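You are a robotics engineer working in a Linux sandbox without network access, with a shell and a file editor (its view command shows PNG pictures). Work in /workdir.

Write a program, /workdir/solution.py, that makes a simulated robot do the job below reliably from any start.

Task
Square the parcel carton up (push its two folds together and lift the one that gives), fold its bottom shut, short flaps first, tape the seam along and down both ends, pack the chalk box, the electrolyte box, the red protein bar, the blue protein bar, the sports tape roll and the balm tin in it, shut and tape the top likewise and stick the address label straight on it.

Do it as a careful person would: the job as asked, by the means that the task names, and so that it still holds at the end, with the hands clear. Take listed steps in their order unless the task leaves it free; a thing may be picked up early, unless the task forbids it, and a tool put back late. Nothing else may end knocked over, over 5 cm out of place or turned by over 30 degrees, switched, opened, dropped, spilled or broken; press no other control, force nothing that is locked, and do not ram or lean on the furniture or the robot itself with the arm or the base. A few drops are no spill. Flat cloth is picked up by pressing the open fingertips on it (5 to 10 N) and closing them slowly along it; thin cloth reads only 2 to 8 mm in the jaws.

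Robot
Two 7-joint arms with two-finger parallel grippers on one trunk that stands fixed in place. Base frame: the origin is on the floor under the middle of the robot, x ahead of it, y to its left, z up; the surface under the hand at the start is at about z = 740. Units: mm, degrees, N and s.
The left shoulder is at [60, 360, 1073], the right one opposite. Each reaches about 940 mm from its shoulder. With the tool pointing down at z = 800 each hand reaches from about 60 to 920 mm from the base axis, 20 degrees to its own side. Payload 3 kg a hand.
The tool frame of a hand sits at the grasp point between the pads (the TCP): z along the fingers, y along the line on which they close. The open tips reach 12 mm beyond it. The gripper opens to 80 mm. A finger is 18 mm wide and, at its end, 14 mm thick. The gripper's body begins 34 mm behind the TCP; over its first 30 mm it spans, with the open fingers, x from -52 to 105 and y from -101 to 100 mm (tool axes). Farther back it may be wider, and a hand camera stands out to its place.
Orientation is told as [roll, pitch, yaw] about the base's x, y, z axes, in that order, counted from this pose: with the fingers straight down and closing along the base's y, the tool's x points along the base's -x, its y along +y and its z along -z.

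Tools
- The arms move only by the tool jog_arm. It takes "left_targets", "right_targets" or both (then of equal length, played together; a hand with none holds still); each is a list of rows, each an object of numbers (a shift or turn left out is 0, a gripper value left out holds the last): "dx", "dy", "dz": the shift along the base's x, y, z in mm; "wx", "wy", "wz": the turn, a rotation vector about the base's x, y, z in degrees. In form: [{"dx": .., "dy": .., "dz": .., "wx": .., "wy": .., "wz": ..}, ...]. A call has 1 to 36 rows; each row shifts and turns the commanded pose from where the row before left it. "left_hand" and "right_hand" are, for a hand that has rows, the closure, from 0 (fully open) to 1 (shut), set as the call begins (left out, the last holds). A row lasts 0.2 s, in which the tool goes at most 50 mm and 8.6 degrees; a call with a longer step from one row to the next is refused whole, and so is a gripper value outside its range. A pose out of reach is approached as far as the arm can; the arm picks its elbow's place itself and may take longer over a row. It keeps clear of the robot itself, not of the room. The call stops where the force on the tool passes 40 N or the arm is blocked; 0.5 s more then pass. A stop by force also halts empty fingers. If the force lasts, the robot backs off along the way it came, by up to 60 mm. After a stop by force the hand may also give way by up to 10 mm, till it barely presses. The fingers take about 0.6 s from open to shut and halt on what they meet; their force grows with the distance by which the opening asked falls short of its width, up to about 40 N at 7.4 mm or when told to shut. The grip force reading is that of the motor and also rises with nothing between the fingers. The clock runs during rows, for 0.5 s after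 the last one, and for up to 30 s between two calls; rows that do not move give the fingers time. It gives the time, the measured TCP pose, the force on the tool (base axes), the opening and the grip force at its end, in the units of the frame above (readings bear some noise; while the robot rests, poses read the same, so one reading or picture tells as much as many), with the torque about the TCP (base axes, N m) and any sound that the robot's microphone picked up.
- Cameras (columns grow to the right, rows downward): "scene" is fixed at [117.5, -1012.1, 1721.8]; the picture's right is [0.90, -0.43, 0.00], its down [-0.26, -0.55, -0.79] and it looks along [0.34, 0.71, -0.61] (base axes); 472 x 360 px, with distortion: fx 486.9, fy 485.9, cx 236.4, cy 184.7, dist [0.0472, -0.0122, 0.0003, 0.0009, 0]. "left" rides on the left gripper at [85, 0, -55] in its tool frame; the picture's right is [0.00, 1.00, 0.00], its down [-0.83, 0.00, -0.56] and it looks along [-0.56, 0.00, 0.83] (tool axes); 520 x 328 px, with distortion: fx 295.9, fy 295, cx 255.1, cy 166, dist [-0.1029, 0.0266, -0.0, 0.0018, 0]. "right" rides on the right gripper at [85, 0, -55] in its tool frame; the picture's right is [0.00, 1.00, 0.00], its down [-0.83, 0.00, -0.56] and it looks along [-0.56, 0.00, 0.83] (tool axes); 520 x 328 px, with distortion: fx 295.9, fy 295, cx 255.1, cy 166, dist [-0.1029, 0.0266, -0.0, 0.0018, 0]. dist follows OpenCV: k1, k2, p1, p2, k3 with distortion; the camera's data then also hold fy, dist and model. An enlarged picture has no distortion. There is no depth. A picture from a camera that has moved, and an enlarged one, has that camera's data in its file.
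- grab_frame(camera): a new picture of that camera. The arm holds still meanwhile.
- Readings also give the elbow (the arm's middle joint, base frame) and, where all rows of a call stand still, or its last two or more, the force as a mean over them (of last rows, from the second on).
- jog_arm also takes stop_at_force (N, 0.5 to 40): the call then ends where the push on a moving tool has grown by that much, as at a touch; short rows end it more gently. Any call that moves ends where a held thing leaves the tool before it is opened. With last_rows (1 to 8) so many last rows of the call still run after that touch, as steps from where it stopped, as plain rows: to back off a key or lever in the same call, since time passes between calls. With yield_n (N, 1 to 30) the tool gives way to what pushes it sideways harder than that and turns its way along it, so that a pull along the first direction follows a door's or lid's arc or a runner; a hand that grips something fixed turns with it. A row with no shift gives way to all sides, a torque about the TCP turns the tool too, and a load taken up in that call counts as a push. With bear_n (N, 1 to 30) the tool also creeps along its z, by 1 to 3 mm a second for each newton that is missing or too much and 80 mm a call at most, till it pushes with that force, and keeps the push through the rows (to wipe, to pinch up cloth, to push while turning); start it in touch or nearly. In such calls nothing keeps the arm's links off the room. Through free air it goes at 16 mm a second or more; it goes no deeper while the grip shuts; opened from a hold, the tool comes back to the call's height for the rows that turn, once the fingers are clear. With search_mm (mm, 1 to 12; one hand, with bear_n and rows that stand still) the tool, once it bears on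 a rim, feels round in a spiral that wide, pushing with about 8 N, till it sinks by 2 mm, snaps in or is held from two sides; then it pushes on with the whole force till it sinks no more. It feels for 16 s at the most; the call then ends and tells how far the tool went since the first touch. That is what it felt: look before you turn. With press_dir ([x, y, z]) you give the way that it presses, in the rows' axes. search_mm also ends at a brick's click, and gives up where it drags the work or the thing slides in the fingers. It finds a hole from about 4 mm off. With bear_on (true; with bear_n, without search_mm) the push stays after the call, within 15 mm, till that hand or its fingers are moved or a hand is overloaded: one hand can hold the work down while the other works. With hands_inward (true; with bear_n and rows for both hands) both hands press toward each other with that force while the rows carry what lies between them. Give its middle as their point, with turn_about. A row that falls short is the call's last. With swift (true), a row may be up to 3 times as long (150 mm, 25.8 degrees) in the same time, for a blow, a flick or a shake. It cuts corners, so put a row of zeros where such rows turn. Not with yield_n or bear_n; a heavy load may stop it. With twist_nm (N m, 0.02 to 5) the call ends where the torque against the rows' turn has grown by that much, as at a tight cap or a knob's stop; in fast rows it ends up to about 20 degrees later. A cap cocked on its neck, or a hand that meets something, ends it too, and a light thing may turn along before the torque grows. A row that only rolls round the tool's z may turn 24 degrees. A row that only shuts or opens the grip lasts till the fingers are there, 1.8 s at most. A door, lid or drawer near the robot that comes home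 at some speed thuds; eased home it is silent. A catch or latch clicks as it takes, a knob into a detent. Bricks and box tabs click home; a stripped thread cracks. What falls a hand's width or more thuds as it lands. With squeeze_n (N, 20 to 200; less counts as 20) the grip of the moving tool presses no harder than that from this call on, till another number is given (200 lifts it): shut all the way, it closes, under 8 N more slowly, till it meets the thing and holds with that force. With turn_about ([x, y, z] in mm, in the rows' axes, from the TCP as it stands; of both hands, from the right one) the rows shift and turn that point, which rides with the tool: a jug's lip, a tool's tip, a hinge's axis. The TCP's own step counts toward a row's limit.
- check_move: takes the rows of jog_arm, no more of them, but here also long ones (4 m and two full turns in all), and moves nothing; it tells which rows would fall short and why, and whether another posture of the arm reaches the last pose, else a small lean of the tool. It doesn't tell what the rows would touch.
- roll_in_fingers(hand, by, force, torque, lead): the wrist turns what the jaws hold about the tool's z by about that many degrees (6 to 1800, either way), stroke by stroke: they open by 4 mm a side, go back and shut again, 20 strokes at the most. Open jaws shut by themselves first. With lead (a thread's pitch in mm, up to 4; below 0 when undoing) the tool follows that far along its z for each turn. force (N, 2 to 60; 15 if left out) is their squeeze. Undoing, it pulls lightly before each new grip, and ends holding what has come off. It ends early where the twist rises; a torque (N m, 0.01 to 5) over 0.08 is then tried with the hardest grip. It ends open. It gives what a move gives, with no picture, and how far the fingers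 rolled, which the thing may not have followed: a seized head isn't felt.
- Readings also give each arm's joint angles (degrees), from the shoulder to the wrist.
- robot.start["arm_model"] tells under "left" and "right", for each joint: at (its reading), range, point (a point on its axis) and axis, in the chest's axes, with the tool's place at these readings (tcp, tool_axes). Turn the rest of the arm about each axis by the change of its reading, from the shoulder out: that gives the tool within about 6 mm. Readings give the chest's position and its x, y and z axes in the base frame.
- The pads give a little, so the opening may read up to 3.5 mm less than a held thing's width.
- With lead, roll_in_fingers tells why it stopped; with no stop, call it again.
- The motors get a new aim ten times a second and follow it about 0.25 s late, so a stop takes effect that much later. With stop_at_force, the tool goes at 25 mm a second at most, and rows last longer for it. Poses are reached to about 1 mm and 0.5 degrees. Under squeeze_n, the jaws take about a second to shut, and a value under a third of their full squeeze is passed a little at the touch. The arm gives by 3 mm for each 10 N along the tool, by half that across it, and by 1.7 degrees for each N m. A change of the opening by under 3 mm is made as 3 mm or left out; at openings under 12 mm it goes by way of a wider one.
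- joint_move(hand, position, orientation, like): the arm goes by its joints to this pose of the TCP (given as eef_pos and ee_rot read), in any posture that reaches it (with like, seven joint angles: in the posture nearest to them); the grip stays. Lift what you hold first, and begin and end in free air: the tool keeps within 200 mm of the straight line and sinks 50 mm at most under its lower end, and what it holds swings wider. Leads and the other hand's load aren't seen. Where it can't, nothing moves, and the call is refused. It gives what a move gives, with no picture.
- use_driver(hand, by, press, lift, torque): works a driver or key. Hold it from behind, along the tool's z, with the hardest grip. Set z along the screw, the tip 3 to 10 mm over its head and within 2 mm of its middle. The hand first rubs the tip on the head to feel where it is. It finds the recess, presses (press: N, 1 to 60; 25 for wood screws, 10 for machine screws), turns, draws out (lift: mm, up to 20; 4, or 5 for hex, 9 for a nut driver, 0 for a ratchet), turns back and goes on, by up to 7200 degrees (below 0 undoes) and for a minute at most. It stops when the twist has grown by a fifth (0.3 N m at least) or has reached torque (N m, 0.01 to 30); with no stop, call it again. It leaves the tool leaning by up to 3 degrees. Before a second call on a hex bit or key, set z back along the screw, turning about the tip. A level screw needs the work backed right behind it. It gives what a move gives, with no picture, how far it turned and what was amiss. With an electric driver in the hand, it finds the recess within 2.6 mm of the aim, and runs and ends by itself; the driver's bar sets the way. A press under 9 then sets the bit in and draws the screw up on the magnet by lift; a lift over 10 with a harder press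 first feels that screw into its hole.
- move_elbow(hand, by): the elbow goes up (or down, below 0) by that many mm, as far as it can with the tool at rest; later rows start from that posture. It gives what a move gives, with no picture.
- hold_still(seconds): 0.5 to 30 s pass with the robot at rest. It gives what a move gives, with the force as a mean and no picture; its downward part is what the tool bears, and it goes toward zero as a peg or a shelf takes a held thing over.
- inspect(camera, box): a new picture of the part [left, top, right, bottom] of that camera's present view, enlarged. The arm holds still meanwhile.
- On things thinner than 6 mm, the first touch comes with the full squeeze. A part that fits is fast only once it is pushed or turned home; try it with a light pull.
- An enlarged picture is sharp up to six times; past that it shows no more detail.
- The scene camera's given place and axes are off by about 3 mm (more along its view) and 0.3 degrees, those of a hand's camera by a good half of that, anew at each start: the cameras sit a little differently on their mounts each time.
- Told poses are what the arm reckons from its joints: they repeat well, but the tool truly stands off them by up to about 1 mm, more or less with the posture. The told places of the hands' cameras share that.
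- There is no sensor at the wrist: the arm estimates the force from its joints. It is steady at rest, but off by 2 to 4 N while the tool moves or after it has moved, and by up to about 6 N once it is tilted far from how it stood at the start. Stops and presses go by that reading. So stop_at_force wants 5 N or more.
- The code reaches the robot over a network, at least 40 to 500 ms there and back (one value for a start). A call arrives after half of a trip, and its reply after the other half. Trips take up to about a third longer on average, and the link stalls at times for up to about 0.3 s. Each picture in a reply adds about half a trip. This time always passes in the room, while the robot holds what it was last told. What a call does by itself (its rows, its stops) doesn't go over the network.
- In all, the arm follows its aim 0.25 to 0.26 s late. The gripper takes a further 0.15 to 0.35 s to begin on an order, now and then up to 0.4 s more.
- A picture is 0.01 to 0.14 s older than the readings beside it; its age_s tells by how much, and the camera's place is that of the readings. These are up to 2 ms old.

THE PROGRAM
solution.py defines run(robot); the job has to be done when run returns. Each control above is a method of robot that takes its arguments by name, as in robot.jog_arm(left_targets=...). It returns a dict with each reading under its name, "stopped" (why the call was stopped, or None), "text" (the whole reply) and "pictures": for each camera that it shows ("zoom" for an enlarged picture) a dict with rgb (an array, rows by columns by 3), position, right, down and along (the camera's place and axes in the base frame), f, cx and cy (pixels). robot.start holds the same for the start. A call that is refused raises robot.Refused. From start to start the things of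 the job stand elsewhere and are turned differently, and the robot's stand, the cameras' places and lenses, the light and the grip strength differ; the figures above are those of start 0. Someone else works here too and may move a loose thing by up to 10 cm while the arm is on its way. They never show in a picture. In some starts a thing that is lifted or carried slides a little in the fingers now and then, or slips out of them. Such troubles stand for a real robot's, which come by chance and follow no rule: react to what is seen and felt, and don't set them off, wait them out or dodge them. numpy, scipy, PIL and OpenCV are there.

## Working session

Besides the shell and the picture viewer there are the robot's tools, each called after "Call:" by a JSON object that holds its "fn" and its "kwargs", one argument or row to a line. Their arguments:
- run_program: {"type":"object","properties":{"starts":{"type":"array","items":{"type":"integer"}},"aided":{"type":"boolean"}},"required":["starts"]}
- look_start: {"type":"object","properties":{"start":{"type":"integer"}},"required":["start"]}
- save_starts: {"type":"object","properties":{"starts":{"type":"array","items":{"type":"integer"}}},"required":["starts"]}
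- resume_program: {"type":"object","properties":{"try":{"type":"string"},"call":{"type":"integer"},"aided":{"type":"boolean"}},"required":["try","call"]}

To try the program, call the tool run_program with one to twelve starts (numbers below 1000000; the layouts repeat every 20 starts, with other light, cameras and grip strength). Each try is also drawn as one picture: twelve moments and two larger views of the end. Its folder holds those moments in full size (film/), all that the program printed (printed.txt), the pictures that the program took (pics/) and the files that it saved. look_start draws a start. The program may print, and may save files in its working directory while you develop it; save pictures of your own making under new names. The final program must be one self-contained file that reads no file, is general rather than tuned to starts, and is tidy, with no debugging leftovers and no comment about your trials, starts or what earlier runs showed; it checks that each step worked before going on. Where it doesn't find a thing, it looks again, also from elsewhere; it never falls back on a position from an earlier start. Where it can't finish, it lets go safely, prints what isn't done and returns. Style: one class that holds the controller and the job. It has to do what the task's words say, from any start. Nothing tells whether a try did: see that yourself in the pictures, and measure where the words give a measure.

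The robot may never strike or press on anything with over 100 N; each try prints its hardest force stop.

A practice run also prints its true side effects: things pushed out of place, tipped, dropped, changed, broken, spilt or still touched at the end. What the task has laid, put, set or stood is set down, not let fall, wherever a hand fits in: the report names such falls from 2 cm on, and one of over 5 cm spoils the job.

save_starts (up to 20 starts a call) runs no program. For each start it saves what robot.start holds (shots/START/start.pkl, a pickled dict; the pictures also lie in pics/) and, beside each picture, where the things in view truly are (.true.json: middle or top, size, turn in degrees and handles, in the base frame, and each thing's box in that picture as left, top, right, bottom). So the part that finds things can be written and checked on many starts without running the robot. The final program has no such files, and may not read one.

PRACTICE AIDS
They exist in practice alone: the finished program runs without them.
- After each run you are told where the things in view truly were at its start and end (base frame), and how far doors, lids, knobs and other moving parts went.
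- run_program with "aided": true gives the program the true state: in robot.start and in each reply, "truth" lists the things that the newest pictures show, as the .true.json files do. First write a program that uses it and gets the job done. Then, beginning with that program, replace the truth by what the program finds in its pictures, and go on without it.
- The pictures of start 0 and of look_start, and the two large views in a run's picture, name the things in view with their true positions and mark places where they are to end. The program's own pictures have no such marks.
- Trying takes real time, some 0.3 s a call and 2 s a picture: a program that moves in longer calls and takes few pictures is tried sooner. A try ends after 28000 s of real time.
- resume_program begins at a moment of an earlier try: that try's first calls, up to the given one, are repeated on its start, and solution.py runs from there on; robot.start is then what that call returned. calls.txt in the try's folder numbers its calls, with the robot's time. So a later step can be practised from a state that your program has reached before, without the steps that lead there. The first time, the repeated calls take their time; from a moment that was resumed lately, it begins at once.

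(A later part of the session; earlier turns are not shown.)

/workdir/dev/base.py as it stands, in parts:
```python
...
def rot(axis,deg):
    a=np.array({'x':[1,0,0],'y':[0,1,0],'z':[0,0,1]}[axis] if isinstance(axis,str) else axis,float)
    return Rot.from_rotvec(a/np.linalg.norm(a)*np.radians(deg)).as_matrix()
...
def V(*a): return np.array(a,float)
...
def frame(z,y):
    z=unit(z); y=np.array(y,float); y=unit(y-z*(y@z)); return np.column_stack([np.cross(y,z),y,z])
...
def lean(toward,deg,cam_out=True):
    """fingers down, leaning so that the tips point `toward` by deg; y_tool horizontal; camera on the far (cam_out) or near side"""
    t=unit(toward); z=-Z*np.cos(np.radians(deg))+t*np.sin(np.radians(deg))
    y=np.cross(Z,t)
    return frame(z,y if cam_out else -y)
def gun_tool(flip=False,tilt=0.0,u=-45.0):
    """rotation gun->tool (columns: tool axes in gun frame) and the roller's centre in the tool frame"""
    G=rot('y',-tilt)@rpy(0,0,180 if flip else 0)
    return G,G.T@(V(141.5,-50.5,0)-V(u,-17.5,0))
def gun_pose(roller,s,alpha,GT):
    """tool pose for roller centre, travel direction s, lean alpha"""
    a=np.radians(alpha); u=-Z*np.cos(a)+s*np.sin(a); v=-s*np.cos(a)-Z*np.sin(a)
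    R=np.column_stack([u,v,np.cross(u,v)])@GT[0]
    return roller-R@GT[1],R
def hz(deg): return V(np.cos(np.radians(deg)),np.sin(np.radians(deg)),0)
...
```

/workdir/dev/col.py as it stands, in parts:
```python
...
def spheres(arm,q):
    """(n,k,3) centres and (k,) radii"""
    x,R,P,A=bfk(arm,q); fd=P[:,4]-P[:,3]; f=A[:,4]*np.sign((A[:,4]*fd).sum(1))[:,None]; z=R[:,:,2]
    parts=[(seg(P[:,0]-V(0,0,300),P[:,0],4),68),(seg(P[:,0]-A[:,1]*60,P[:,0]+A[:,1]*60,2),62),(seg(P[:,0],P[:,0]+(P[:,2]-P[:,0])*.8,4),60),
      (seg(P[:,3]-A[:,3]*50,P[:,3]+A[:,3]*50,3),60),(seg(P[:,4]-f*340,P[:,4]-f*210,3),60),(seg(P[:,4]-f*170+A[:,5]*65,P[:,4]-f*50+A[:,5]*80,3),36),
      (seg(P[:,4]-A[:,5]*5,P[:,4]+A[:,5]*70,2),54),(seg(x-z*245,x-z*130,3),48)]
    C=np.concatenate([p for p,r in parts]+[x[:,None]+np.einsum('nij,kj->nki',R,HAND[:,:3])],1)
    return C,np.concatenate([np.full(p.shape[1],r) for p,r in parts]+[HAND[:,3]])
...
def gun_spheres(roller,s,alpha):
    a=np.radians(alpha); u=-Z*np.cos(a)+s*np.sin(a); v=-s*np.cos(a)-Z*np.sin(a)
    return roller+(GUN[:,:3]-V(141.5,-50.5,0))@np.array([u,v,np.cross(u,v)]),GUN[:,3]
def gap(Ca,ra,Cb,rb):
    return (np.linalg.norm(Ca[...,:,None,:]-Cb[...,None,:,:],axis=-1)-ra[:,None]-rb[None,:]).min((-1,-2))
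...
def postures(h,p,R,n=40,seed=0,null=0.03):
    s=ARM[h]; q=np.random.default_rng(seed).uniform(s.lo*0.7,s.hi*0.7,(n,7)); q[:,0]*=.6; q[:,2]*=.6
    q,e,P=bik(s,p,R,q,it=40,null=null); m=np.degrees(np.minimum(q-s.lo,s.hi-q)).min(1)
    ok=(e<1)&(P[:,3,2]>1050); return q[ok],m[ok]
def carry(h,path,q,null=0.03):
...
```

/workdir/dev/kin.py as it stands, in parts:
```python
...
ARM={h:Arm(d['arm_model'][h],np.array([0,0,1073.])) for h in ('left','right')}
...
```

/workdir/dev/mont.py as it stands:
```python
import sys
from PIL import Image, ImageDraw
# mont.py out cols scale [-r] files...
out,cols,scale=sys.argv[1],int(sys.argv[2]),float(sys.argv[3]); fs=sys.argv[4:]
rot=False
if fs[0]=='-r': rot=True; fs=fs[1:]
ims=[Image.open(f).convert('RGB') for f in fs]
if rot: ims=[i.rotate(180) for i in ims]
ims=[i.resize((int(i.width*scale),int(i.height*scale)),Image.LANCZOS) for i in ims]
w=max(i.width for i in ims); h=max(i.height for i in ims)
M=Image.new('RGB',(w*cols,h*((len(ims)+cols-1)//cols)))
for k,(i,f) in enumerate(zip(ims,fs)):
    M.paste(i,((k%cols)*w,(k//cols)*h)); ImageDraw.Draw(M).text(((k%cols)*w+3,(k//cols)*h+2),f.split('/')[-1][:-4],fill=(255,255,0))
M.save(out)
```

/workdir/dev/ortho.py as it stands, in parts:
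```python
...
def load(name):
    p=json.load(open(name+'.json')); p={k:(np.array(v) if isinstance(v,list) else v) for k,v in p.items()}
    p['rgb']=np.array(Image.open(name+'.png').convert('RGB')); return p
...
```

```bash
cd /workdir && cat > dev/k1.py <<'EOF'
from col import *
import sys
for GT,nm in ((gun_tool(tilt=19.5),'cam'),(gun_tool(flip=True,tilt=26),'flip')):
 for top in (929,845):
  for xc,yc in ((450,-30),(590,-30)):
   for sig in (195,210,225,240,255,270):
    s=hz(sig); t=np.cross(s,Z); c=V(xc,yc,top)
    W=[(-135,-55,30),(-135,12,25),(-60,12,0),(-20,12,-20),(40,12,-45),(120,12,-50),(135,0,-55),(135,-55,-55),(145,-55,-25)]
    path=[gun_pose(c+s*a+Z*h,s,al,GT) for a,h,al in W]
    q,m=postures('right',*path[0])
    if len(q)==0: print(top,xc,sig,'none'); continue
    Q,m=carry('right',path,q); m=np.where(abs(Q[:,:,4]).max(0)>2.6,m-20,m); i=m.argmax(); Q=Q[:,i]
    C,r=spheres(ARM['right'],Q); G=[gun_spheres(c+s*a+Z*h,s,al) for a,h,al in W]
    C=np.concatenate([C,np.array([g[0] for g in G])],1); r=np.r_[r,G[0][1]]
    selfc=gap(C[:,-35:],r[-35:],C[:,:10],r[:10]).min()
    print(nm,top,xc,sig,'Rmargin %.0f self %.0f'%(m[i],selfc),np.degrees(Q[[0,-2]]).round().astype(int).tolist(),flush=True)
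EOF
cd dev && time python3 k1.py
```

```text
cam 929 450 195 Rmargin -328 self 50 [[-17, 66, 60, 70, 22, 69, 109], [-164, 99, 164, 174, 69, 71, 40]]
cam 929 450 210 Rmargin -57 self 45 [[-143, -81, 112, 32, 135, 120, 107], [-53, -73, 60, 174, 96, 144, -23]]
929 450 225 none
929 450 240 none
929 450 255 none
929 450 270 none
929 590 195 none
929 590 210 none
929 590 225 none
929 590 240 none
929 590 255 none
929 590 270 none
cam 845 450 195 Rmargin -367 self 34 [[-8, 66, 44, 68, 35, 71, 98], [-164, 84, 93, 174, 1, 73, 16]]
845 450 210 none
845 450 225 none
845 450 240 none
845 450 255 none
845 450 270 none
845 590 195 none
845 590 210 none
845 590 225 none
845 590 240 none
845 590 255 none
845 590 270 none
flip 929 450 195 Rmargin -323 self 48 [[-16, 70, 66, 65, 8, 73, -64], [-164, 99, 138, 174, 35, 67, -136]]
929 450 210 none
929 450 225 none
929 450 240 none
929 450 255 none
929 450 270 none
929 590 195 none
929 590 210 none
929 590 225 none
929 590 240 none
929 590 255 none
929 590 270 none
flip 845 450 195 Rmargin -198 self -58 [[-18, 87, 78, 65, -12, 71, -60], [-102, 87, 16, 174, -135, 12, -88]]
845 450 210 none
845 450 225 none
845 450 240 none
845 450 255 none
845 450 270 none
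845 590 195 none
845 590 210 none
845 590 225 none
845 590 240 none
845 590 255 none
845 590 270 none
real	0m1.194s
user	0m1.316s
sys	0m0.052s
```

```bash
cd /workdir && cat > dev/k1.py <<'EOF'
from col import *
import sys
for GT,nm in ((gun_tool(tilt=19.5),'cam'),(gun_tool(flip=True,tilt=30),'flip')):
 for top in (929,845):
  for xc,yc in ((450,-80),(450,30),(590,-80),(590,30)):
   for sig in (80,90,100,110):
    s=hz(sig); t=np.cross(s,Z); c=V(xc,yc,top)
    W=[(-135,-55,20),(-135,12,15),(-60,12,0),(-20,12,-20),(40,12,-45),(120,12,-48),(135,0,-48),(135,-55,-48),(145,-55,-25)]
    path=[gun_pose(c+s*a+Z*h,s,al,GT) for a,h,al in W]
    q,m=postures('right',*path[0])
    if len(q)==0: print(top,xc,sig,'none'); continue
    Q,m=carry('right',path,q,null=0.1); m=np.where(Q[:,:,4].max(0)>0,m-20,m); i=m.argmax(); Q=Q[:,i]
    C,r=spheres(ARM['right'],Q); G=[gun_spheres(c+s*a+Z*h,s,al) for a,h,al in W]
    C=np.concatenate([C,np.array([g[0] for g in G])],1); r=np.r_[r,G[0][1]]
    selfc=gap(C[:,-35:],r[-35:],C[:,:10],r[:10]).min()
    res=[]
    for w,u in ((72,90),(72,30),(72,-30)):
      for ln in (0,20,35,50):
        for az in ((0,) if ln==0 else (-40,0,40)):
            R=lean(rot('z',az)@-t,ln,True); p=c+t*w+s*u+Z*15
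            ql,ml=postures('left',p,R,n=10,null=0.0)
            ql=ql[ml>15]; ml=ml[ml>15]
            if len(ql)==0: continue
            Cl,rl=spheres(ARM['left'],ql)
            g=gap(Cl[:,None],rl,C[None,5:],r).min(1); j=g.argmax(); res.append((round(g[j]),u,ln,az,round(ml[j]),np.degrees(ql[j]).round().astype(int).tolist()))
    res.sort(reverse=True)
    print(nm,top,xc,yc,sig,'Rm %.0f self %.0f'%(m[i],selfc),str(np.degrees(Q[[0,-2]]).round().astype(int).tolist()+res[:1]).replace(' ',''),flush=True)
EOF
cd dev && time python3 k1.py
```

```text
cam 929 450 -80 80 Rm -296 self 9 [[-6,-48,21,172,-159,16,20],[-92,-99,43,34,-121,-33,26],(-1,90,20,0,38,[68,34,-40,96,28,79,-171])]
cam 929 450 -80 90 Rm 4 self 28 [[47,-53,-56,170,-159,30,-38],[54,26,18,107,-89,83,-98],(26,30,20,0,65,[28,29,12,96,7,72,-144])]
cam 929 450 -80 100 Rm 10 self 49 [[65,-78,-86,163,-154,31,-80],[103,22,-34,118,-83,62,-96],(41,30,20,-40,53,[5,37,44,94,-19,79,-156])]
cam 929 450 -80 110 Rm 16 self 76 [[75,-82,-91,152,-148,22,-94],[113,15,-41,127,-92,59,-91],(55,-30,35,0,30,[-14,69,76,84,-33,83,-100])]
cam 929 450 30 80 Rm 5 self 47 [[3,-42,31,169,-120,23,-7],[-82,-63,130,65,-36,72,-123],(41,30,20,-40,21,[20,22,17,106,-11,73,-188])]
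cam 929 450 30 90 Rm 11 self 85 [[16,-30,10,163,-147,27,1],[-73,-55,129,82,-44,60,-118],(29,30,20,-40,23,[37,20,-4,108,-1,72,-186])]
cam 929 450 30 100 Rm 11 self 72 [[85,-64,-76,163,-153,47,-57],[108,42,-43,94,-63,57,-108],(4,90,20,0,51,[14,11,10,123,10,64,-152])]
cam 929 450 30 110 Rm 5 self 106 [[-89,63,97,151,-159,32,-59],[-64,-35,133,106,-74,50,-102],(10,90,20,0,46,[75,11,-53,128,24,63,-153])]
cam 929 590 -80 80 Rm 14 self 107 [[71,-40,-67,156,-150,44,-34],[75,48,-29,78,-65,64,-113],(-22,90,0,0,47,[-8,52,55,81,-43,69,-138])]
cam 929 590 -80 90 Rm 8 self 135 [[83,-62,-85,148,-156,39,-59],[95,47,-51,93,-60,46,-110],(-5,30,0,0,56,[14,43,28,79,-21,63,-135])]
cam 929 590 -80 100 Rm 5 self 162 [[-89,63,89,136,-159,25,-62],[-75,-42,122,105,-73,36,-101],(10,90,20,0,59,[28,40,-2,76,13,80,-148])]
cam 929 590 -80 110 Rm 9 self 169 [[-80,68,84,123,-155,12,-74],[-67,-36,117,115,-91,31,-89],(15,90,35,0,55,[25,44,-3,72,25,92,-143])]
cam 929 590 30 80 Rm -208 self 146 [[-59,-65,89,140,163,12,107],[-116,-62,158,49,93,-33,62],(-27,90,50,40,35,[-6,64,39,51,4,105,-126])]
cam 929 590 30 90 Rm 14 self 145 [[-80,53,97,147,-150,52,-49],[39,64,46,60,-119,91,-121],(10,90,20,-40,18,[15,37,11,81,-12,82,-191])]
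cam 929 590 30 100 Rm 8 self 175 [[-75,56,90,136,-156,37,-53],[31,55,50,80,-121,87,-115],(19,-30,0,0,63,[11,36,23,89,-16,58,-131])]
cam 929 590 30 110 Rm 5 self 186 [[-68,61,84,124,-159,22,-60],[24,47,54,96,-124,81,-111],(26,90,35,0,60,[-6,39,27,85,5,87,-141])]
845 450 80 none
845 450 90 none
cam 845 450 -80 100 Rm -96 self 76 [[30,-15,-29,164,163,42,23],[-66,-79,119,76,156,-33,62],(24,30,20,0,66,[28,33,10,103,11,58,-139])]
cam 845 450 -80 110 Rm 1 self 70 [[-103,89,75,150,-163,23,-93],[17,41,63,128,-120,96,-91],(73,-30,20,-40,53,[30,43,14,86,-2,71,-156])]
cam 845 450 30 80 Rm 5 self 48 [[-11,-28,53,169,-127,36,13],[-84,-70,132,63,-34,71,-118],(69,-30,20,-40,33,[14,38,31,100,-22,69,-176])]
cam 845 450 30 90 Rm 9 self 57 [[-15,-20,47,165,-153,40,21],[-74,-64,129,80,-40,57,-114],(41,30,20,-40,31,[16,29,19,110,-12,63,-178])]
845 450 100 none
845 450 110 none
cam 845 590 -80 80 Rm 2 self 111 [[73,-9,-66,155,-162,45,4],[73,55,-26,75,-66,63,-107],(-10,30,0,0,46,[14,53,29,76,-27,58,-142])]
845 590 90 none
cam 845 590 -80 100 Rm -89 self 181 [[-61,17,62,138,162,35,16],[-89,-83,124,55,150,-33,58],(10,90,20,0,51,[15,48,16,79,0,71,-142])]
cam 845 590 -80 110 Rm 3 self 167 [[-80,85,78,123,-161,16,-87],[6,49,61,118,-135,87,-100],(27,90,35,0,34,[-11,65,54,74,-21,83,-122])]
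cam 845 590 30 80 Rm -1 self 134 [[29,0,-4,149,-142,46,2],[57,69,7,46,-86,82,-116],(23,30,20,0,48,[17,51,14,71,-5,78,-161])]
cam 845 590 30 90 Rm 4 self 160 [[117,-26,-101,145,-160,48,-14],[81,69,-38,58,-50,58,-118],(26,30,20,0,51,[15,48,13,77,-1,74,-154])]
845 590 100 none
cam 845 590 30 110 Rm -143 self 224 [[-96,-41,110,131,158,49,72],[-101,-80,164,36,104,-33,65],(27,-30,0,0,59,[28,40,1,92,-1,48,-131])]
flip 929 450 -80 80 Rm -285 self 32 [[-17,-49,45,168,157,8,-99],[-101,-63,158,45,107,-33,-118],(-23,90,0,0,48,[65,20,-29,115,13,48,-161])]
flip 929 450 -80 90 Rm 5 self 19 [[53,-65,-70,169,-136,29,106],[79,28,-11,101,-69,77,74],(23,30,20,0,56,[-6,43,55,95,-21,74,-126])]
flip 929 450 -80 100 Rm 15 self 66 [[64,-62,-79,158,-137,19,100],[81,20,-10,112,-76,71,77],(36,30,20,-40,55,[-4,44,56,93,-29,82,-151])]
flip 929 450 -80 110 Rm 20 self 93 [[76,-58,-87,147,-135,8,93],[82,13,-7,123,-83,67,80],(43,-30,20,0,67,[22,32,20,94,7,66,-123])]
flip 929 450 30 80 Rm -14 self 62 [[-22,-76,88,167,117,18,-14],[-82,-84,98,48,10,83,38],(60,-30,20,-40,19,[45,26,-5,99,-1,75,-190])]
flip 929 450 30 90 Rm 5 self 20 [[81,-69,-69,169,-132,56,114],[102,57,-48,72,-34,70,54],(38,30,20,-40,23,[37,20,-4,108,-1,72,-186])]
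flip 929 450 30 100 Rm 13 self 64 [[-94,75,100,161,-137,47,100],[-66,-51,126,88,-38,58,57],(3,90,20,0,51,[42,11,-19,123,16,65,-156])]
flip 929 450 30 110 Rm 23 self 101 [[-88,76,94,151,-134,35,89],[-59,-42,125,102,-50,49,63],(-8,90,20,0,46,[33,7,-10,128,17,61,-147])]
flip 929 590 -80 80 Rm 15 self 87 [[-100,76,100,157,-138,55,104],[29,60,51,66,-110,102,62],(-31,90,0,0,47,[-8,52,55,81,-43,69,-138])]
flip 929 590 -80 90 Rm 22 self 124 [[-96,77,94,147,-136,42,93],[22,52,54,85,-109,97,66],(-15,90,35,40,41,[-11,58,54,72,-11,79,-107])]
flip 929 590 -80 100 Rm 21 self 152 [[-90,78,90,137,-130,30,79],[15,44,58,100,-110,90,69],(-1,90,20,0,47,[-6,52,49,76,-23,82,-129])]
flip 929 590 -80 110 Rm 27 self 163 [[99,-66,-98,125,-117,11,70],[109,34,-58,113,-72,36,73],(14,90,50,0,30,[-6,69,56,55,-10,105,-121])]
flip 929 590 30 80 Rm -148 self 135 [[10,-11,7,144,-134,19,-193],[49,66,32,42,-99,96,-209],(10,-30,0,0,50,[34,34,-2,88,2,58,-159])]
flip 929 590 30 90 Rm 12 self 139 [[-80,71,97,146,-138,53,107],[47,73,50,40,-117,96,50],(2,90,20,0,48,[15,37,6,82,4,80,-161])]
flip 929 590 30 100 Rm 22 self 161 [[-76,71,91,136,-136,38,97],[34,59,53,71,-115,93,59],(10,90,20,0,56,[-20,43,50,90,-20,78,-137])]
flip 929 590 30 110 Rm 29 self 179 [[-69,70,86,125,-129,25,83],[26,51,57,89,-115,87,63],(17,30,20,0,58,[-10,41,41,87,-11,74,-129])]
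flip 845 450 -80 80 Rm -293 self -11 [[-36,-69,93,174,161,29,-60],[-103,-71,156,44,109,-33,-114],(-4,30,0,0,65,[25,31,18,109,-14,41,-139])]
flip 845 450 -80 90 Rm 2 self 9 [[62,-74,-95,170,-158,39,105],[110,48,-50,102,-44,56,71],(40,30,20,-40,47,[9,47,41,91,-28,74,-162])]
flip 845 450 -80 100 Rm 10 self 46 [[71,-75,-98,159,-154,28,96],[117,42,-53,113,-55,49,77],(41,30,20,-40,39,[37,36,4,96,1,68,-170])]
flip 845 450 -80 110 Rm 14 self 66 [[-101,81,78,150,-142,21,75],[22,38,59,122,-106,93,87],(57,-30,35,0,55,[24,44,15,86,19,71,-133])]
flip 845 450 30 80 Rm -10 self 40 [[-27,-82,107,164,140,20,-17],[-84,-89,103,47,9,81,44],(75,-30,20,-40,22,[38,33,3,101,-5,66,-187])]
flip 845 450 30 90 Rm 3 self 19 [[-92,78,87,171,-155,64,114],[43,68,55,68,-113,109,70],(41,30,20,-40,31,[16,29,19,110,-12,63,-178])]
flip 845 450 30 100 Rm 9 self 65 [[-89,77,85,161,-155,48,107],[39,60,54,85,-111,104,74],(9,90,20,0,49,[9,20,15,125,8,53,-151])]
flip 845 450 30 110 Rm 12 self 104 [[-84,78,82,150,-152,34,97],[35,53,56,99,-112,99,77],(-7,90,50,40,45,[29,22,-17,129,59,68,-150])]
flip 845 590 -80 80 Rm 9 self 87 [[-97,77,85,157,-154,56,110],[28,69,54,66,-117,103,66],(-22,90,0,0,46,[-1,53,42,83,-39,59,-139])]
flip 845 590 -80 90 Rm 12 self 131 [[-93,79,83,146,-152,41,101],[21,62,55,84,-117,99,70],(-1,90,20,0,45,[16,54,19,67,-6,78,-149])]
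flip 845 590 -80 100 Rm 18 self 154 [[-87,79,80,135,-146,27,89],[15,55,58,100,-119,94,74],(10,90,20,0,51,[15,48,16,79,0,71,-142])]
flip 845 590 -80 110 Rm 22 self 163 [[-75,68,73,120,-142,8,91],[11,47,58,113,-120,86,77],(27,90,35,0,34,[-11,65,54,74,-21,83,-122])]
flip 845 590 30 80 Rm -141 self 141 [[17,0,3,145,-145,30,-179],[53,72,23,38,-92,92,-209],(15,30,20,0,44,[24,50,3,71,4,78,-165])]
flip 845 590 30 90 Rm 8 self 139 [[-76,77,84,146,-153,55,111],[47,81,53,37,-123,94,54],(19,30,20,0,48,[28,47,-4,76,12,75,-161])]
flip 845 590 30 100 Rm 13 self 168 [[-72,76,81,135,-151,39,103],[34,68,54,70,-121,93,64],(26,30,20,0,54,[14,45,12,83,3,70,-148])]
flip 845 590 30 110 Rm 20 self 181 [[-66,76,78,123,-144,24,92],[27,60,56,89,-123,89,68],(34,30,20,-40,43,[6,47,25,82,-16,75,-166])]
real	0m25.039s
user	0m24.453s
sys	0m0.764s
```

```bash
cd /workdir && cat > dev/k1.py <<'EOF'
from col import *
import sys
nm=sys.argv[1]
GT={'cam':gun_tool(tilt=19.5),'flip':gun_tool(flip=True,tilt=30)}[nm]
YS=(-200,-130,-60,10,80,150)
print(nm,YS)
for sig in (160,170,180,190,200,215):
  for xc in (450,500,550,600):
   row=[]
   for yc in YS:
    ms=[]
    for top in (929,845):
     s=hz(sig); t=np.cross(s,Z); c=V(xc,yc,top)
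     W=[(-135,-50,8),(-135,12,8),(-60,12,0),(40,12,-25),(120,12,-46),(135,-50,-46),(145,-50,-30)]
     path=[gun_pose(c+s*a+Z*h,s,al,GT) for a,h,al in W]
     q,m=postures('right',*path[0],n=30,null=.1)
     if len(q)==0: ms.append(-99); continue
     Q,m=carry('right',path,q,null=0.15); ms.append(max(-99,m.max()))
    row.append('%3d/%3d'%tuple(ms))
   print(sig,xc,' '.join(row).replace('-99','  .'),flush=True)
EOF
cd dev && (python3 k1.py cam > /tmp/a.txt & python3 k1.py flip > /tmp/b.txt; wait); paste /tmp/a.txt /tmp/b.txt
```

```text
cam (-200, -130, -60, 10, 80, 150)	flip (-200, -130, -60, 10, 80, 150)
160 450   ./  . -25/-77   1/-22   1/ -5   2/  1   4/  5	160 450   ./  .   2/-17  11/ -2  18/ -1  16/ -7 -14/-13
160 500 -92/  .  -8/-55  -3/-51   5/-32   0/ -9   0/ -2	160 500 -67/  .   4/-16  12/ -9  10/ -4   8/ -6   0/ -6
160 550 -16/-48   1/-13  -3/-46   0/-46  -4/-32  -1/-16	160 550  -9/-50   6/-24   7/-17   6/ -9 -14/ -4   3/ -3
160 600   5/  3   7/  2   1/-22  -4/-40  -6/-36   0/-24	160 600   5/  1  10/-18   7/-19   5/-33  -2/ -7   2/ -3
170 450   ./  .   ./  . -12/-63  -2/-52   2/-39  -1/-27	170 450   ./  . -84/  .   3/-15  12/-10   9/ -6   8/-44
170 500   ./  . -54/-93   1/ -9   0/-38  -3/-45  -4/-37	170 500   ./  . -51/-96   4/-27   8/-20   6/-12 -23/-25
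170 550 -92/-58   1/ -3   7/  5   3/-11   0/-28  -3/-33	170 550   ./  .   0/-21   8/-15   9/-18   5/-21 -52/-16
170 600   1/  3   7/  7  13/ 11   9/  3   4/ -8   0/-19	170 600  -4/-15   6/  3  13/  1  11/-10   2/-21 -12/-14
180 450   ./  .   ./  . -62/  .   2/ -2   0/-24   0/-35	180 450   ./  .   ./  . -58/  .   4/-25   9/-21   6/-17
180 500   ./  .   ./  .  -7/-22   7/  5   6/  0   3/-12	180 500   ./  .   ./  . -11/-44   8/ -9  10/-15   5/-21
180 550   ./  . -48/-23   5/  5  13/ 10  13/  8   8/  2	180 550   ./  . -53/-61   4/  1  12/  4  13/  0   7/-12
180 600 -19/  0   3/  7  11/ 13  19/ 16  21/ 16   ./  .	180 600 -64/-28   1/  0   9/  6  14/ 12  17/  6   ./  .
190 450   ./  .   ./  .   ./  .  -3/-13   9/  7  11/  6	190 450   ./  .   ./  .   ./  .  -6/-39   8/  0  12/ -5
190 500 -63/-59   ./  .   ./-55   4/  5  13/ 13  20/ 15	190 500   ./  .   ./  .   ./-83   3/  0  12/  9  16/  4
190 550  -1/  0 -44/-22  -6/  2  11/ 12  18/ 18   ./  .	190 550 -59/-63   ./-87 -16/ -4   7/  5  16/ 14   ./  .
190 600   7/  8   4/  6   7/  9  15/ 19   ./  .   ./  .	190 600   1/  2   0/  2   6/  5   ./  .   ./  .   ./  .
200 450 -10/-19 -78/-81   ./  .   ./-49   6/  7  16/ 16	200 450 -61/-93   ./  .   ./  . -97/-72   5/  1  14/ 11
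200 500   4/  4 -12/ -7 -47/-29 -10/  2  12/ 12  17/ 21	200 500 -11/-23 -76/-87   ./  . -17/ -4   7/  5   ./  .
200 550  12/ 12   6/  7   3/  5   6/  9   ./  .   ./  .	200 550   5/  3   0/  0  -7/  0   3/  5   ./  .   ./  .
200 600  18/ 17   ./  .   ./  .   ./  .   ./  .   ./  .	200 600   ./  7   ./  .   ./  .   ./  .   ./  .   ./  .
215 450  15/ 13   9/  8   4/  4   1/  3   4/  6   ./  .	215 450   7/  4   2/ -1 -18/-27 -32/-33   0/  2   ./  .
215 500  22/ 21  16/ 16  12/ 12  10/ 11   ./  .   ./  .	215 500  13/ 10   9/  6   6/  4   4/  5   ./  .   ./  .
215 550  29/ 29   ./ 22   ./  .   ./  .   ./  .   ./  .	215 550  19/ 17  15/ 13   ./  .   ./  .   ./  .   ./  .
215 600   ./  .   ./  .   ./  .   ./  .   ./  .   ./  .	215 600   ./  .   ./  .   ./  .   ./  .   ./  .   ./  .
```

```bash
cd /workdir
cat > dev/k1.py <<'EOF'
from col import *
import sys
GT=gun_tool(flip=True,tilt=30); top=int(sys.argv[1])
for sig in (115,125,135):
  for xc,yc in ((450,-100),(450,-20),(450,60),(520,-100),(520,20),(590,-100),(590,20)):
    s=hz(sig); t=np.cross(s,Z); c=V(xc,yc,top)
    W=[(-135,-52,12),(-135,12,12),(-60,12,0),(-20,12,-20),(40,12,-45),(120,12,-47),(135,0,-47),(135,-52,-47),(145,-52,-28)]
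    path=[gun_pose(c+s*a+Z*h,s,al,GT) for a,h,al in W]
    q,m=postures('right',*path[0])
    if len(q)==0: print(top,xc,sig,'none'); continue
    Q,m=carry('right',path,q,null=0.1); m=np.where(Q[:,:,4].max(0)>0,m-20,m); i=m.argmax(); Q=Q[:,i]
    C,r=spheres(ARM['right'],Q); G=[gun_spheres(c+s*a+Z*h,s,al) for a,h,al in W]
    C=np.concatenate([C,np.array([g[0] for g in G])],1); r=np.r_[r,G[0][1]]
    res=[]
    for w,u in ((72,90),(72,30),(72,-30)):
      for ln in (0,20,35,50):
        for az in ((0,) if ln==0 else (-40,0,40)):
            R=lean(rot('z',az)@-t,ln,True); p=c+t*w+s*u+Z*15
            ql,ml=postures('left',p,R,n=10,null=0.0)
            ql=ql[ml>15]; ml=ml[ml>15]
            if len(ql)==0: continue
            Cl,rl=spheres(ARM['left'],ql)
            g=gap(Cl[:,None],rl,C[None,5:],r).min(1); j=g.argmax(); res.append((round(g[j]),u,ln,az,round(ml[j]),np.degrees(ql[j]).round().astype(int).tolist()))
    res.sort(reverse=True)
    print(top,sig,xc,yc,'Rm %.0f'%(m[i]),str(np.degrees(Q[[0,-2]]).round().astype(int).tolist()+res[:1]).replace(' ',''),flush=True)
EOF
cd dev && (python3 k1.py 929 > /tmp/a.txt & python3 k1.py 845 > /tmp/b.txt; wait); cat /tmp/a.txt /tmp/b.txt
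```

```text
929 115 450 -100 Rm 21 [[77,-50,-84,144,-135,3,90],[73,5,2,132,-88,64,83],(73,-30,50,0,19,[-13,80,80,78,-28,87,-97])]
929 115 450 -20 Rm 25 [[88,-58,-83,147,-131,19,88],[105,18,-31,117,-78,58,77],(39,30,20,-40,44,[38,19,-4,110,8,70,-165])]
929 115 450 60 Rm 28 [[-77,69,97,146,-131,37,87],[34,43,58,100,-107,93,71],(-12,90,20,0,41,[32,3,-13,133,17,59,-146])]
929 115 520 -100 Rm 26 [[89,-68,-91,138,-116,17,59],[109,11,-44,128,-90,51,82],(53,30,50,0,39,[-7,60,54,73,-1,89,-116])]
929 115 520 20 Rm 29 [[-75,70,92,136,-127,30,77],[23,41,60,105,-110,87,71],(28,90,35,0,66,[-3,23,22,108,16,77,-142])]
929 115 590 -100 Rm 24 [[101,-63,-98,124,-109,11,56],[114,24,-61,121,-86,35,81],(39,90,50,0,36,[-8,63,52,64,-3,97,-119])]
929 115 590 20 Rm 31 [[-66,68,86,122,-123,25,72],[19,46,60,100,-116,83,66],(26,90,35,0,62,[-9,37,30,90,7,83,-137])]
929 125 450 -100 Rm 19 [[85,-72,-91,144,-101,16,37],[101,-4,-25,142,-96,60,85],(95,-30,20,-40,46,[-4,53,62,86,-31,81,-124])]
929 125 450 -20 Rm 26 [[98,-56,-91,137,-124,8,75],[111,10,-34,128,-89,55,81],(69,-30,50,0,68,[26,31,-1,98,42,84,-137])]
929 125 450 60 Rm 29 [[-70,70,92,137,-125,27,73],[27,36,63,113,-108,85,73],(26,30,20,0,45,[67,9,-44,129,27,59,-140])]
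929 125 520 -100 Rm 25 [[96,-68,-95,132,-93,11,32],[105,0,-38,138,-103,52,85],(73,-30,50,0,16,[-12,83,81,68,-30,87,-94])]
929 125 520 20 Rm 28 [[-68,71,87,127,-116,21,59],[16,32,64,118,-112,77,73],(53,30,50,0,66,[19,31,-4,97,38,90,-143])]
929 125 590 -100 Rm 21 [[107,-67,-100,121,-80,10,20],[111,9,-55,131,-107,40,88],(53,30,50,0,33,[-6,66,54,62,-2,89,-110])]
929 125 590 20 Rm 29 [[-59,70,82,114,-106,17,49],[10,38,65,113,-118,74,69],(53,30,50,0,42,[-21,57,53,78,0,89,-119])]
929 135 450 -100 Rm 16 [[92,-74,-92,140,-79,15,11],[98,-13,-21,152,-106,56,86],(123,-30,50,-40,28,[-2,71,68,65,-19,104,-118])]
929 135 450 -20 Rm 24 [[-76,75,88,135,-99,18,34],[-48,0,127,138,-101,53,85],(91,-30,20,-40,62,[31,22,3,106,12,68,-147])]
929 135 450 60 Rm 24 [[-63,70,86,129,-112,18,54],[-38,-27,112,123,-83,34,80],(63,30,35,-40,45,[44,17,-23,116,21,82,-164])]
929 135 520 -100 Rm 23 [[102,-73,-95,128,-69,15,2],[111,-12,-45,148,-116,52,86],(95,-30,20,-40,39,[-3,60,62,73,-34,86,-120])]
929 135 520 20 Rm 19 [[-61,72,83,121,-94,15,32],[-43,-24,109,126,-96,29,87],(90,-30,20,-40,57,[-15,42,53,94,-20,76,-133])]
929 135 590 -100 Rm 18 [[-68,81,87,114,-69,23,-2],[-54,8,111,141,-124,45,87],(73,-30,50,0,28,[-2,71,57,55,-4,83,-102])]
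929 135 590 20 Rm 25 [[-53,74,81,109,-80,16,17],[1,29,69,124,-122,62,73],(70,-30,50,0,31,[-23,68,65,73,-11,83,-104])]
845 115 450 -100 Rm 13 [[-99,78,80,149,-137,21,66],[17,29,62,132,-106,85,90],(78,-30,20,-40,40,[4,59,54,82,-34,78,-134])]
845 115 450 -20 Rm 18 [[-86,75,84,148,-146,30,83],[25,43,60,117,-111,93,83],(42,30,20,-40,41,[42,27,-8,112,12,61,-168])]
845 115 450 60 Rm 16 [[-72,70,85,146,-148,37,96],[36,53,57,100,-115,96,76],(-16,90,35,40,37,[72,24,-58,137,66,63,-149])]
845 115 520 -100 Rm 22 [[-88,77,79,136,-133,19,64],[5,39,67,129,-117,87,84],(53,30,50,0,32,[-6,67,52,73,-5,84,-118])]
845 115 520 20 Rm 20 [[-71,72,82,134,-144,29,87],[24,52,59,105,-119,91,75],(39,30,20,-40,39,[27,33,1,102,4,65,-170])]
845 115 590 -100 Rm 23 [[-77,76,77,123,-127,15,61],[0,45,66,123,-125,84,78],(39,90,50,0,24,[-11,75,60,63,-16,93,-118])]
845 115 590 20 Rm 24 [[-62,71,77,120,-140,22,84],[21,55,58,99,-124,86,71],(44,30,20,-40,43,[-10,56,49,82,-34,80,-151])]
845 125 450 -100 Rm 10 [[-84,61,77,134,-145,1,83],[-48,-15,124,141,-97,49,99],(95,-30,20,-40,39,[-3,60,59,87,-37,75,-123])]
845 125 450 -20 Rm 20 [[-79,76,80,139,-136,19,69],[19,37,65,128,-115,87,85],(76,-30,20,-40,52,[37,32,-2,103,13,63,-157])]
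845 125 450 60 Rm 21 [[-66,72,81,135,-143,25,84],[30,48,61,113,-118,90,78],(27,90,35,0,43,[60,22,-45,131,45,68,-161])]
845 125 520 -100 Rm 20 [[-79,75,75,129,-113,9,42],[-3,32,73,139,-122,79,86],(73,-30,50,0,27,[-3,72,54,68,-6,78,-110])]
845 125 520 20 Rm 27 [[-64,72,77,124,-135,16,73],[17,47,63,118,-123,85,77],(64,-30,20,-40,51,[24,39,6,92,5,68,-158])]
845 125 590 -100 Rm 26 [[-69,73,71,117,-97,5,30],[-8,39,71,134,-131,76,81],(53,30,50,0,37,[12,62,19,61,25,87,-127])]
845 125 590 20 Rm 28 [[-54,71,72,110,-124,9,64],[13,49,61,113,-128,79,74],(54,-30,35,0,46,[9,53,17,71,15,77,-129])]
845 135 450 -100 Rm 13 [[-71,56,68,123,-138,-13,77],[-37,-3,114,151,-111,54,102],(123,-30,50,-40,22,[-1,77,64,65,-23,99,-121])]
845 135 450 -20 Rm 18 [[-70,73,75,130,-119,8,49],[11,30,71,139,-119,79,88],(112,-30,35,-40,55,[31,38,0,95,20,78,-154])]
845 135 450 60 Rm 26 [[-58,72,77,125,-132,13,68],[22,43,65,125,-123,85,80],(61,30,50,-40,37,[42,36,-24,105,29,93,-172])]
845 135 520 -100 Rm 19 [[-73,75,74,127,-78,8,4],[-18,34,84,150,-132,76,86],(95,-30,20,-40,49,[20,50,22,77,-4,71,-136])]
845 135 520 20 Rm 28 [[-55,70,70,116,-111,4,47],[9,41,68,129,-129,79,80],(95,-30,20,-40,57,[23,36,5,97,8,65,-152])]
845 135 590 -100 Rm -47 [[133,-39,-120,114,72,15,-110],[141,79,-75,127,162,6,-126],(73,-30,50,0,20,[-1,79,57,53,-8,80,-105])]
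845 135 590 20 Rm 28 [[-47,70,67,107,-81,2,19],[4,44,66,124,-134,73,76],(73,-30,50,0,32,[-16,67,51,73,-2,77,-114])]
```

```bash
cd /workdir
cat > dev/lay.py <<'EOF'
import json,glob,numpy as np
def truth(i):
    T={}
    for f in glob.glob(f'/workdir/shots/{i}/pics/*.true.json'):
        j=json.load(open(f)); j=j if isinstance(j,list) else j.get('things',j)
        for t in j: T['gun' if 'tape gun' in t['name'] else t['name']]=t
    return T
ITEMS=('chalk box','electrolyte box','red protein bar','blue protein bar','sports tape roll','balm tin')
if __name__=='__main__':
  for i in range(20):
    T=truth(i); c=T['parcel carton']; y=np.radians(c['yaw']); e=np.array([np.cos(y),np.sin(y)]); n=np.array([-e[1],e[0]]); f=np.array(c['centre'][:2])+85*e
    loc=lambda p:(int((np.array(p[:2])-f)@e),int((np.array(p[:2])-f)@n))
    g=T.get('gun'); s=''
    if g:
        a=np.radians(g['yaw']); u=np.array([np.cos(a),np.sin(a)]); v=np.array([-u[1],u[0]]); gc=np.array(g['centre'][:2])
        s=f"{g['name']} yaw {g['yaw']:.0f} at {gc.astype(int)} roll {loc(gc+35*u+8.5*v)} hend {loc(gc-153*u-17.5*v)}"
    it=sorted(loc(T[k]['centre']) for k in ITEMS if k in T)[::-1][:3]
    print(i,f.astype(int),int(c['yaw']),s,'items',it,'feeder',loc(T['label feeder']['centre']) if 'label feeder' in T else None)
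EOF
python3 dev/lay.py; python3 -c "
import sys; sys.path.insert(0,'dev')
from lay import *
T=truth(0)
for k in ('gun','parcel carton','parcel carton inside','parcel carton back top flap','address label','chalk box'): print(T.get(k))"
```

```text
0 [535  22] -73  items [(-115, 197), (-215, 243), (-295, 97)] feeder None
1 [546 -82] -90 red tape gun yaw -13 at [ 530 -363] roll (280, 20) hend (263, -169) items [(-137, 207), (-262, -34), (-271, -141)] feeder None
2 [638 -20] -90 red tape gun yaw 2 at [ 637 -306] roll (276, 33) hend (308, -153) items [(-250, 143), (-253, -137), (-296, -29)] feeder (445, 100)
3 [615 -63] -81  items [(-154, -230), (-265, -171), (-272, 187)] feeder None
4 [488 -20] -90  items [(-259, 82), (-288, 189), (-389, 25)] feeder None
5 [611 -54] -96  items [(-273, -105), (-285, 167), (-329, 62)] feeder None
6 [438 -20] -90  items [(-206, 223), (-247, 1), (-295, 160)] feeder None
7 [460  28] -87  items [(-187, 172), (-304, -54), (-341, 190)] feeder None
8 [622 -45] -117  items [(-208, -243), (-283, 79), (-311, -240)] feeder None
9 [438  30] -90  items [(-139, 202), (-272, -20), (-286, 91)] feeder None
10 [588 -70] -90 red tape gun yaw 2 at [ 587 -356] roll (276, 33) hend (308, -153) items [(-108, 196), (-288, 95), (-290, -39)] feeder None
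11 [ 511 -136] -77  items [(-101, 249), (-220, 192), (-339, 245)] feeder None
12 [601 -46] -81  items [(-269, 321), (-275, -50), (-286, 60)] feeder None
13 [398 -25] -85  items [(63, 205), (-292, 95), (-304, -71)] feeder None
14 [512  45] -75 red tape gun yaw -5 at [ 613 -200] roll (267, 68) hend (227, -116) items [(-87, 225), (-306, 102), (-342, 324)] feeder None
15 [596 -98] -58 red tape gun yaw 3 at [ 673 -353] roll (266, -35) hend (198, -212) items [(-64, 284), (-178, 218), (-298, 180)] feeder None
16 [488 -20] -90  items [(-274, 232), (-314, -140), (-417, 157)] feeder None
17 [532  14] -93  items [(-257, 110), (-325, -49), (-406, 86)] feeder None
18 [542  55] -83  items [(38, 212), (-117, 227), (-225, 233)] feeder None
19 [547  28] -79  items [(-134, 231), (-262, -96), (-330, 157)] feeder None
None
{'name': 'parcel carton', 'centre': [511.0, 104.0, 742.0], 'size': [240.0, 101.0, 4.0], 'yaw': -73.0, 'tilt': 0, 'foot_top_z': [740.0, 743.0], 'box': [98, -8, 151, 88]}
{'name': 'parcel carton inside', 'top': [469.0, 91.0, 828.0], 'size': [228.0, 158.0], 'yaw': -73.0}
None
{'name': 'address label', 'centre': [665.0, -468.0, 815.0], 'size': [76.0, 114.0, 0.0], 'yaw': -75.0, 'tilt': 0, 'foot_top_z': [814.0, 816.0]}
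{'name': 'chalk box', 'centre': [691.0, 191.0, 757.0], 'size': [70.0, 50.0, 34.0], 'yaw': -91.0, 'tilt': 0, 'foot_top_z': [740.0, 774.0], 'box': [105, 185, 169, 229]}
```

```bash
cd /workdir && python3 -c "
import sys,collections; sys.path.insert(0,'dev')
from lay import *
C=collections.defaultdict(list)
for i in range(20):
    for k in truth(i): C[k].append(i)
for k,v in C.items():
    if len(v)<19 and 'carton' not in k: print(k,v)
"; python3 dev/mont.py /tmp/m.png 5 0.8 $(for i in $(seq 0 19); do cp shots/$i/pics/000_scene.png /tmp/s$i.png; echo /tmp/s$i.png; done)
```

```text
gun [1, 2, 10, 14, 15]
label feeder [2]
leaflet [4, 9, 14, 17, 19]
```

View /tmp/m.png

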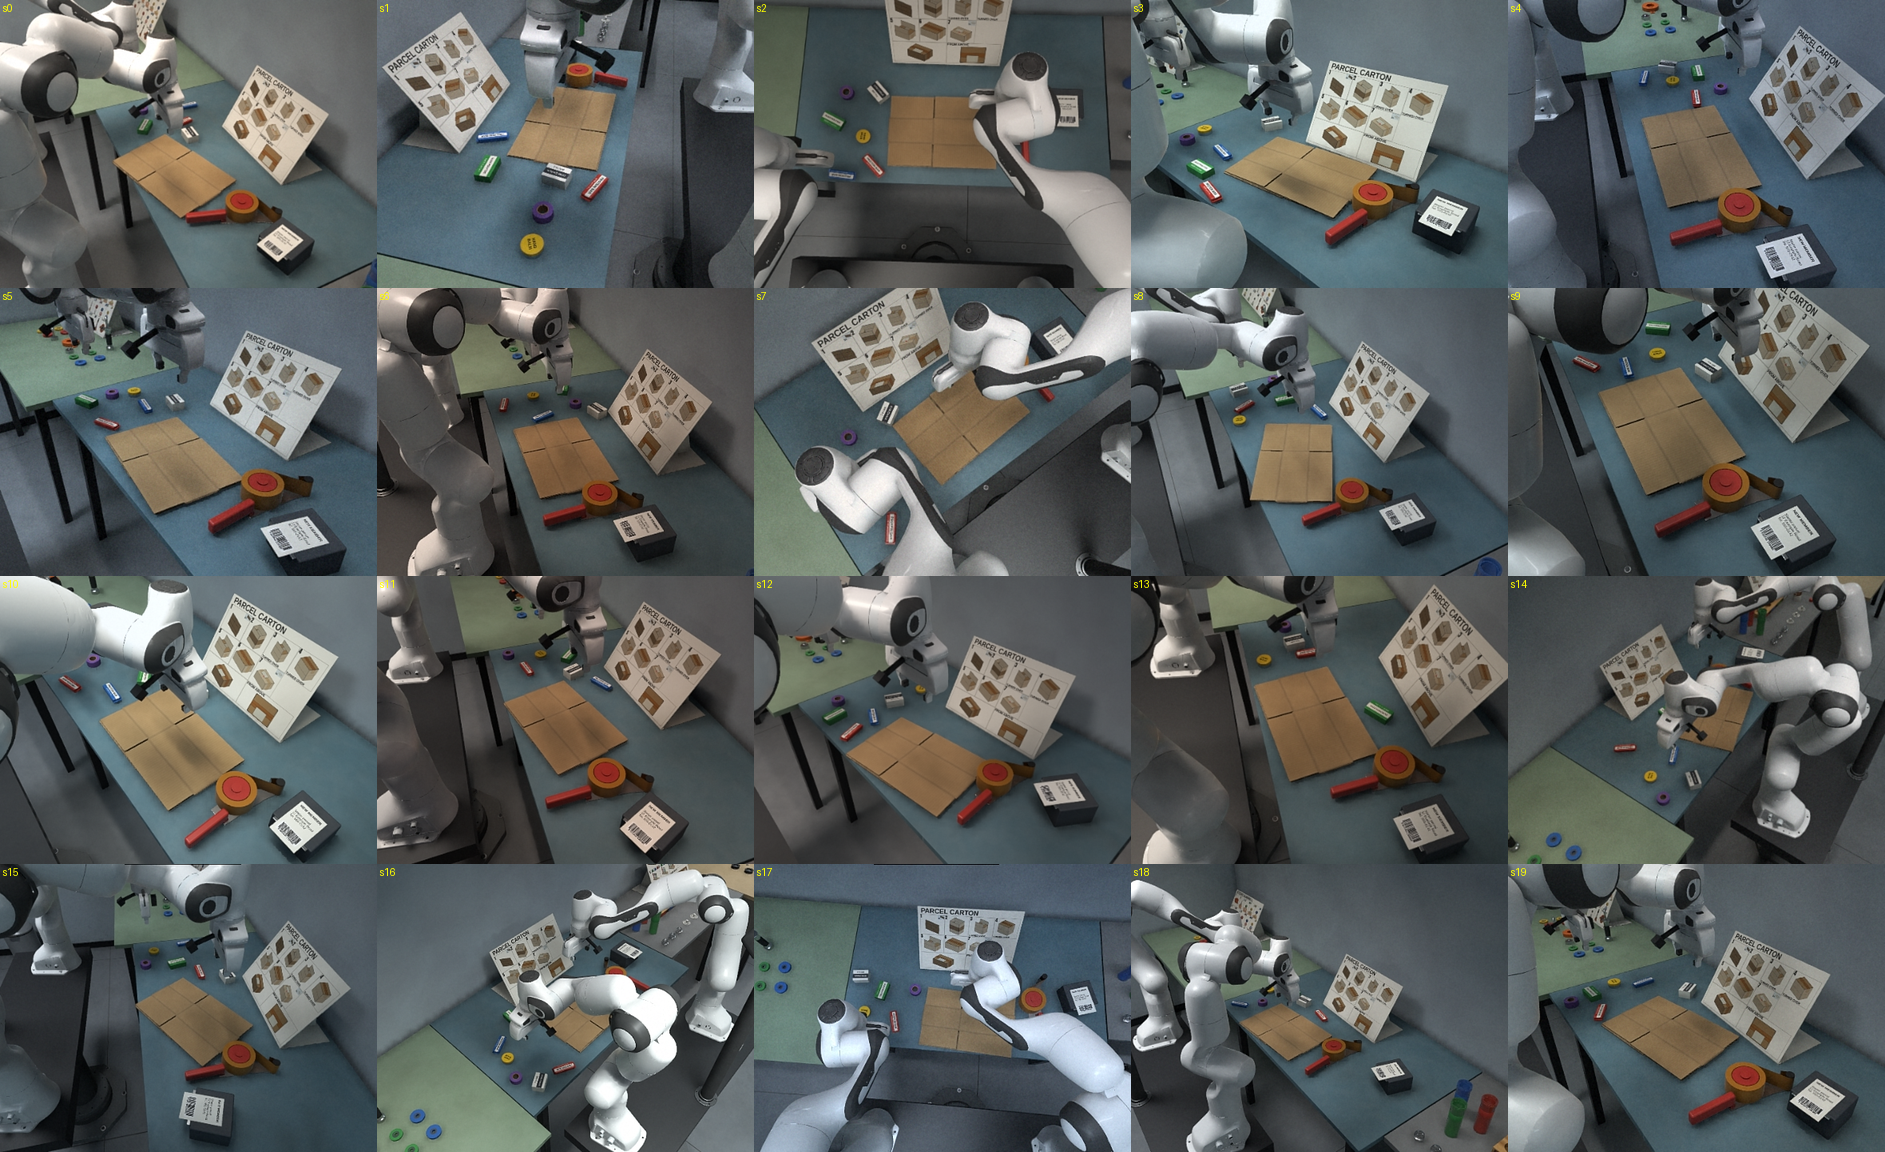

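```bash
cd /workdir && cat > dev/k2.py <<'EOF'
from col import *
from lay import *
def plan(i,h,wall,pitch,sig=127,th=68):
    c=truth(i)['parcel carton']; e=hz(c['yaw']); n=np.cross(Z,e); f=V(*c['centre'][:2],740)+85*e
    A=f-205*e+75*e; w=e*np.cos(np.radians(th))+Z*np.sin(np.radians(th)); mid=A+120*e+85*w
    P=mid+wall*120*e-n*114; p=np.radians(pitch); z=n*np.cos(p)-w*np.sin(p); R=frame(z,np.cross(z,w))
    goal=V(np.clip(f[0],450,590),np.clip(f[1]+10,-100,20),0); dy=sig-180-c['yaw']
    path=[(P-z*50,R),(P,R)]
    for k in np.linspace(0,1,7)[1:]:
        ph=np.radians(90*k); Q=rot('z',dy*k*k)@rot(-e,90*k); m=(mid+(goal-mid)*k)*V(1,1,0)+Z*(744+135*np.sin(ph)+80*np.cos(ph))
        path.append((m+Q@(P-mid),Q@R))
    q,m=postures(h,*path[0],n=30,null=.1)
    if len(q)==0: return '   .   ',None
    Q,m=carry(h,path,q,null=.1); j=m.argmax(); C,r=spheres(ARM[h],Q[:,j])
    return '%3d/%3d'%(max(m[j],-99),gap(C[:,-25:],r[-25:],C[:,:6],r[:6]).min()),np.degrees(Q[[0,-1],j]).round().astype(int).tolist()
for i in (2,6,8,9,11,13,14,15,0):
    print(i,*[f"{h[0]}{wall:+d}p{p} {plan(i,h,wall,p)[0]}" for h,wall in (('left',1),('left',-1),('right',-1)) for p in (15,30)],plan(i,'left',1,15)[1],flush=True)
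EOF
cd dev && time python3 k2.py
```

```text
2 l+1p15  20/295 l+1p30 -34/299 l-1p15  33/201 l-1p30  35/213 r-1p15  45/230 r-1p30  38/228 [[77, 46, -14, 104, -93, 61, -54], [32, 65, 9, 27, 4, 98, -128]]
6 l+1p15  54/268 l+1p30  57/272 l-1p15  13/146 l-1p30  15/159 r-1p15  31/157 r-1p30  30/150 [[68, 42, 21, 115, -91, 89, -49], [17, 31, 30, 91, -2, 70, -119]]
8 l+1p15 -18/246 l+1p30 -30/254 l-1p15 -99/173 l-1p30   5/206 r-1p15  49/277 r-1p30  55/277 [[76, 31, -12, 132, -131, 59, -32], [35, 74, 2, 10, 10, 105, -127]]
9 l+1p15  45/234 l+1p30  49/243 l-1p15   6/125 l-1p30   9/124 r-1p15  40/168 r-1p30  37/173 [[46, 44, 41, 124, -100, 101, -45], [-7, 39, 59, 95, -21, 71, -109]]
11 l+1p15  27/329 l+1p30   2/329 l-1p15  44/220 l-1p30  48/233 r-1p15  11/ 61 r-1p30   8/ 84 [[81, 71, -3, 56, -72, 87, -75], [34, 60, 24, 39, -8, 91, -117]]
13 l+1p15  55/279 l+1p30  58/282 l-1p15  14/158 l-1p30  16/165 r-1p15  27/139 r-1p30  25/104 [[88, 43, 2, 107, -75, 84, -52], [36, 29, 8, 89, 10, 71, -126]]
14 l+1p15  53/284 l+1p30  56/288 l-1p15  18/165 l-1p30  20/179 r-1p15  36/177 r-1p30  29/197 [[78, 44, -4, 106, -77, 78, -53], [30, 34, 8, 80, 8, 75, -130]]
15 l+1p15    .    l+1p30    .    l-1p15  51/276 l-1p30  56/283 r-1p15 -99/ 79 r-1p30    .    None
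0 l+1p15  48/296 l+1p30  50/300 l-1p15  24/156 l-1p30  26/198 r-1p15  32/165 r-1p30  20/198 [[76, 49, -4, 97, -76, 79, -58], [27, 38, 12, 74, 4, 78, -129]]
real	0m2.244s
user	0m2.335s
sys	0m0.040s
```

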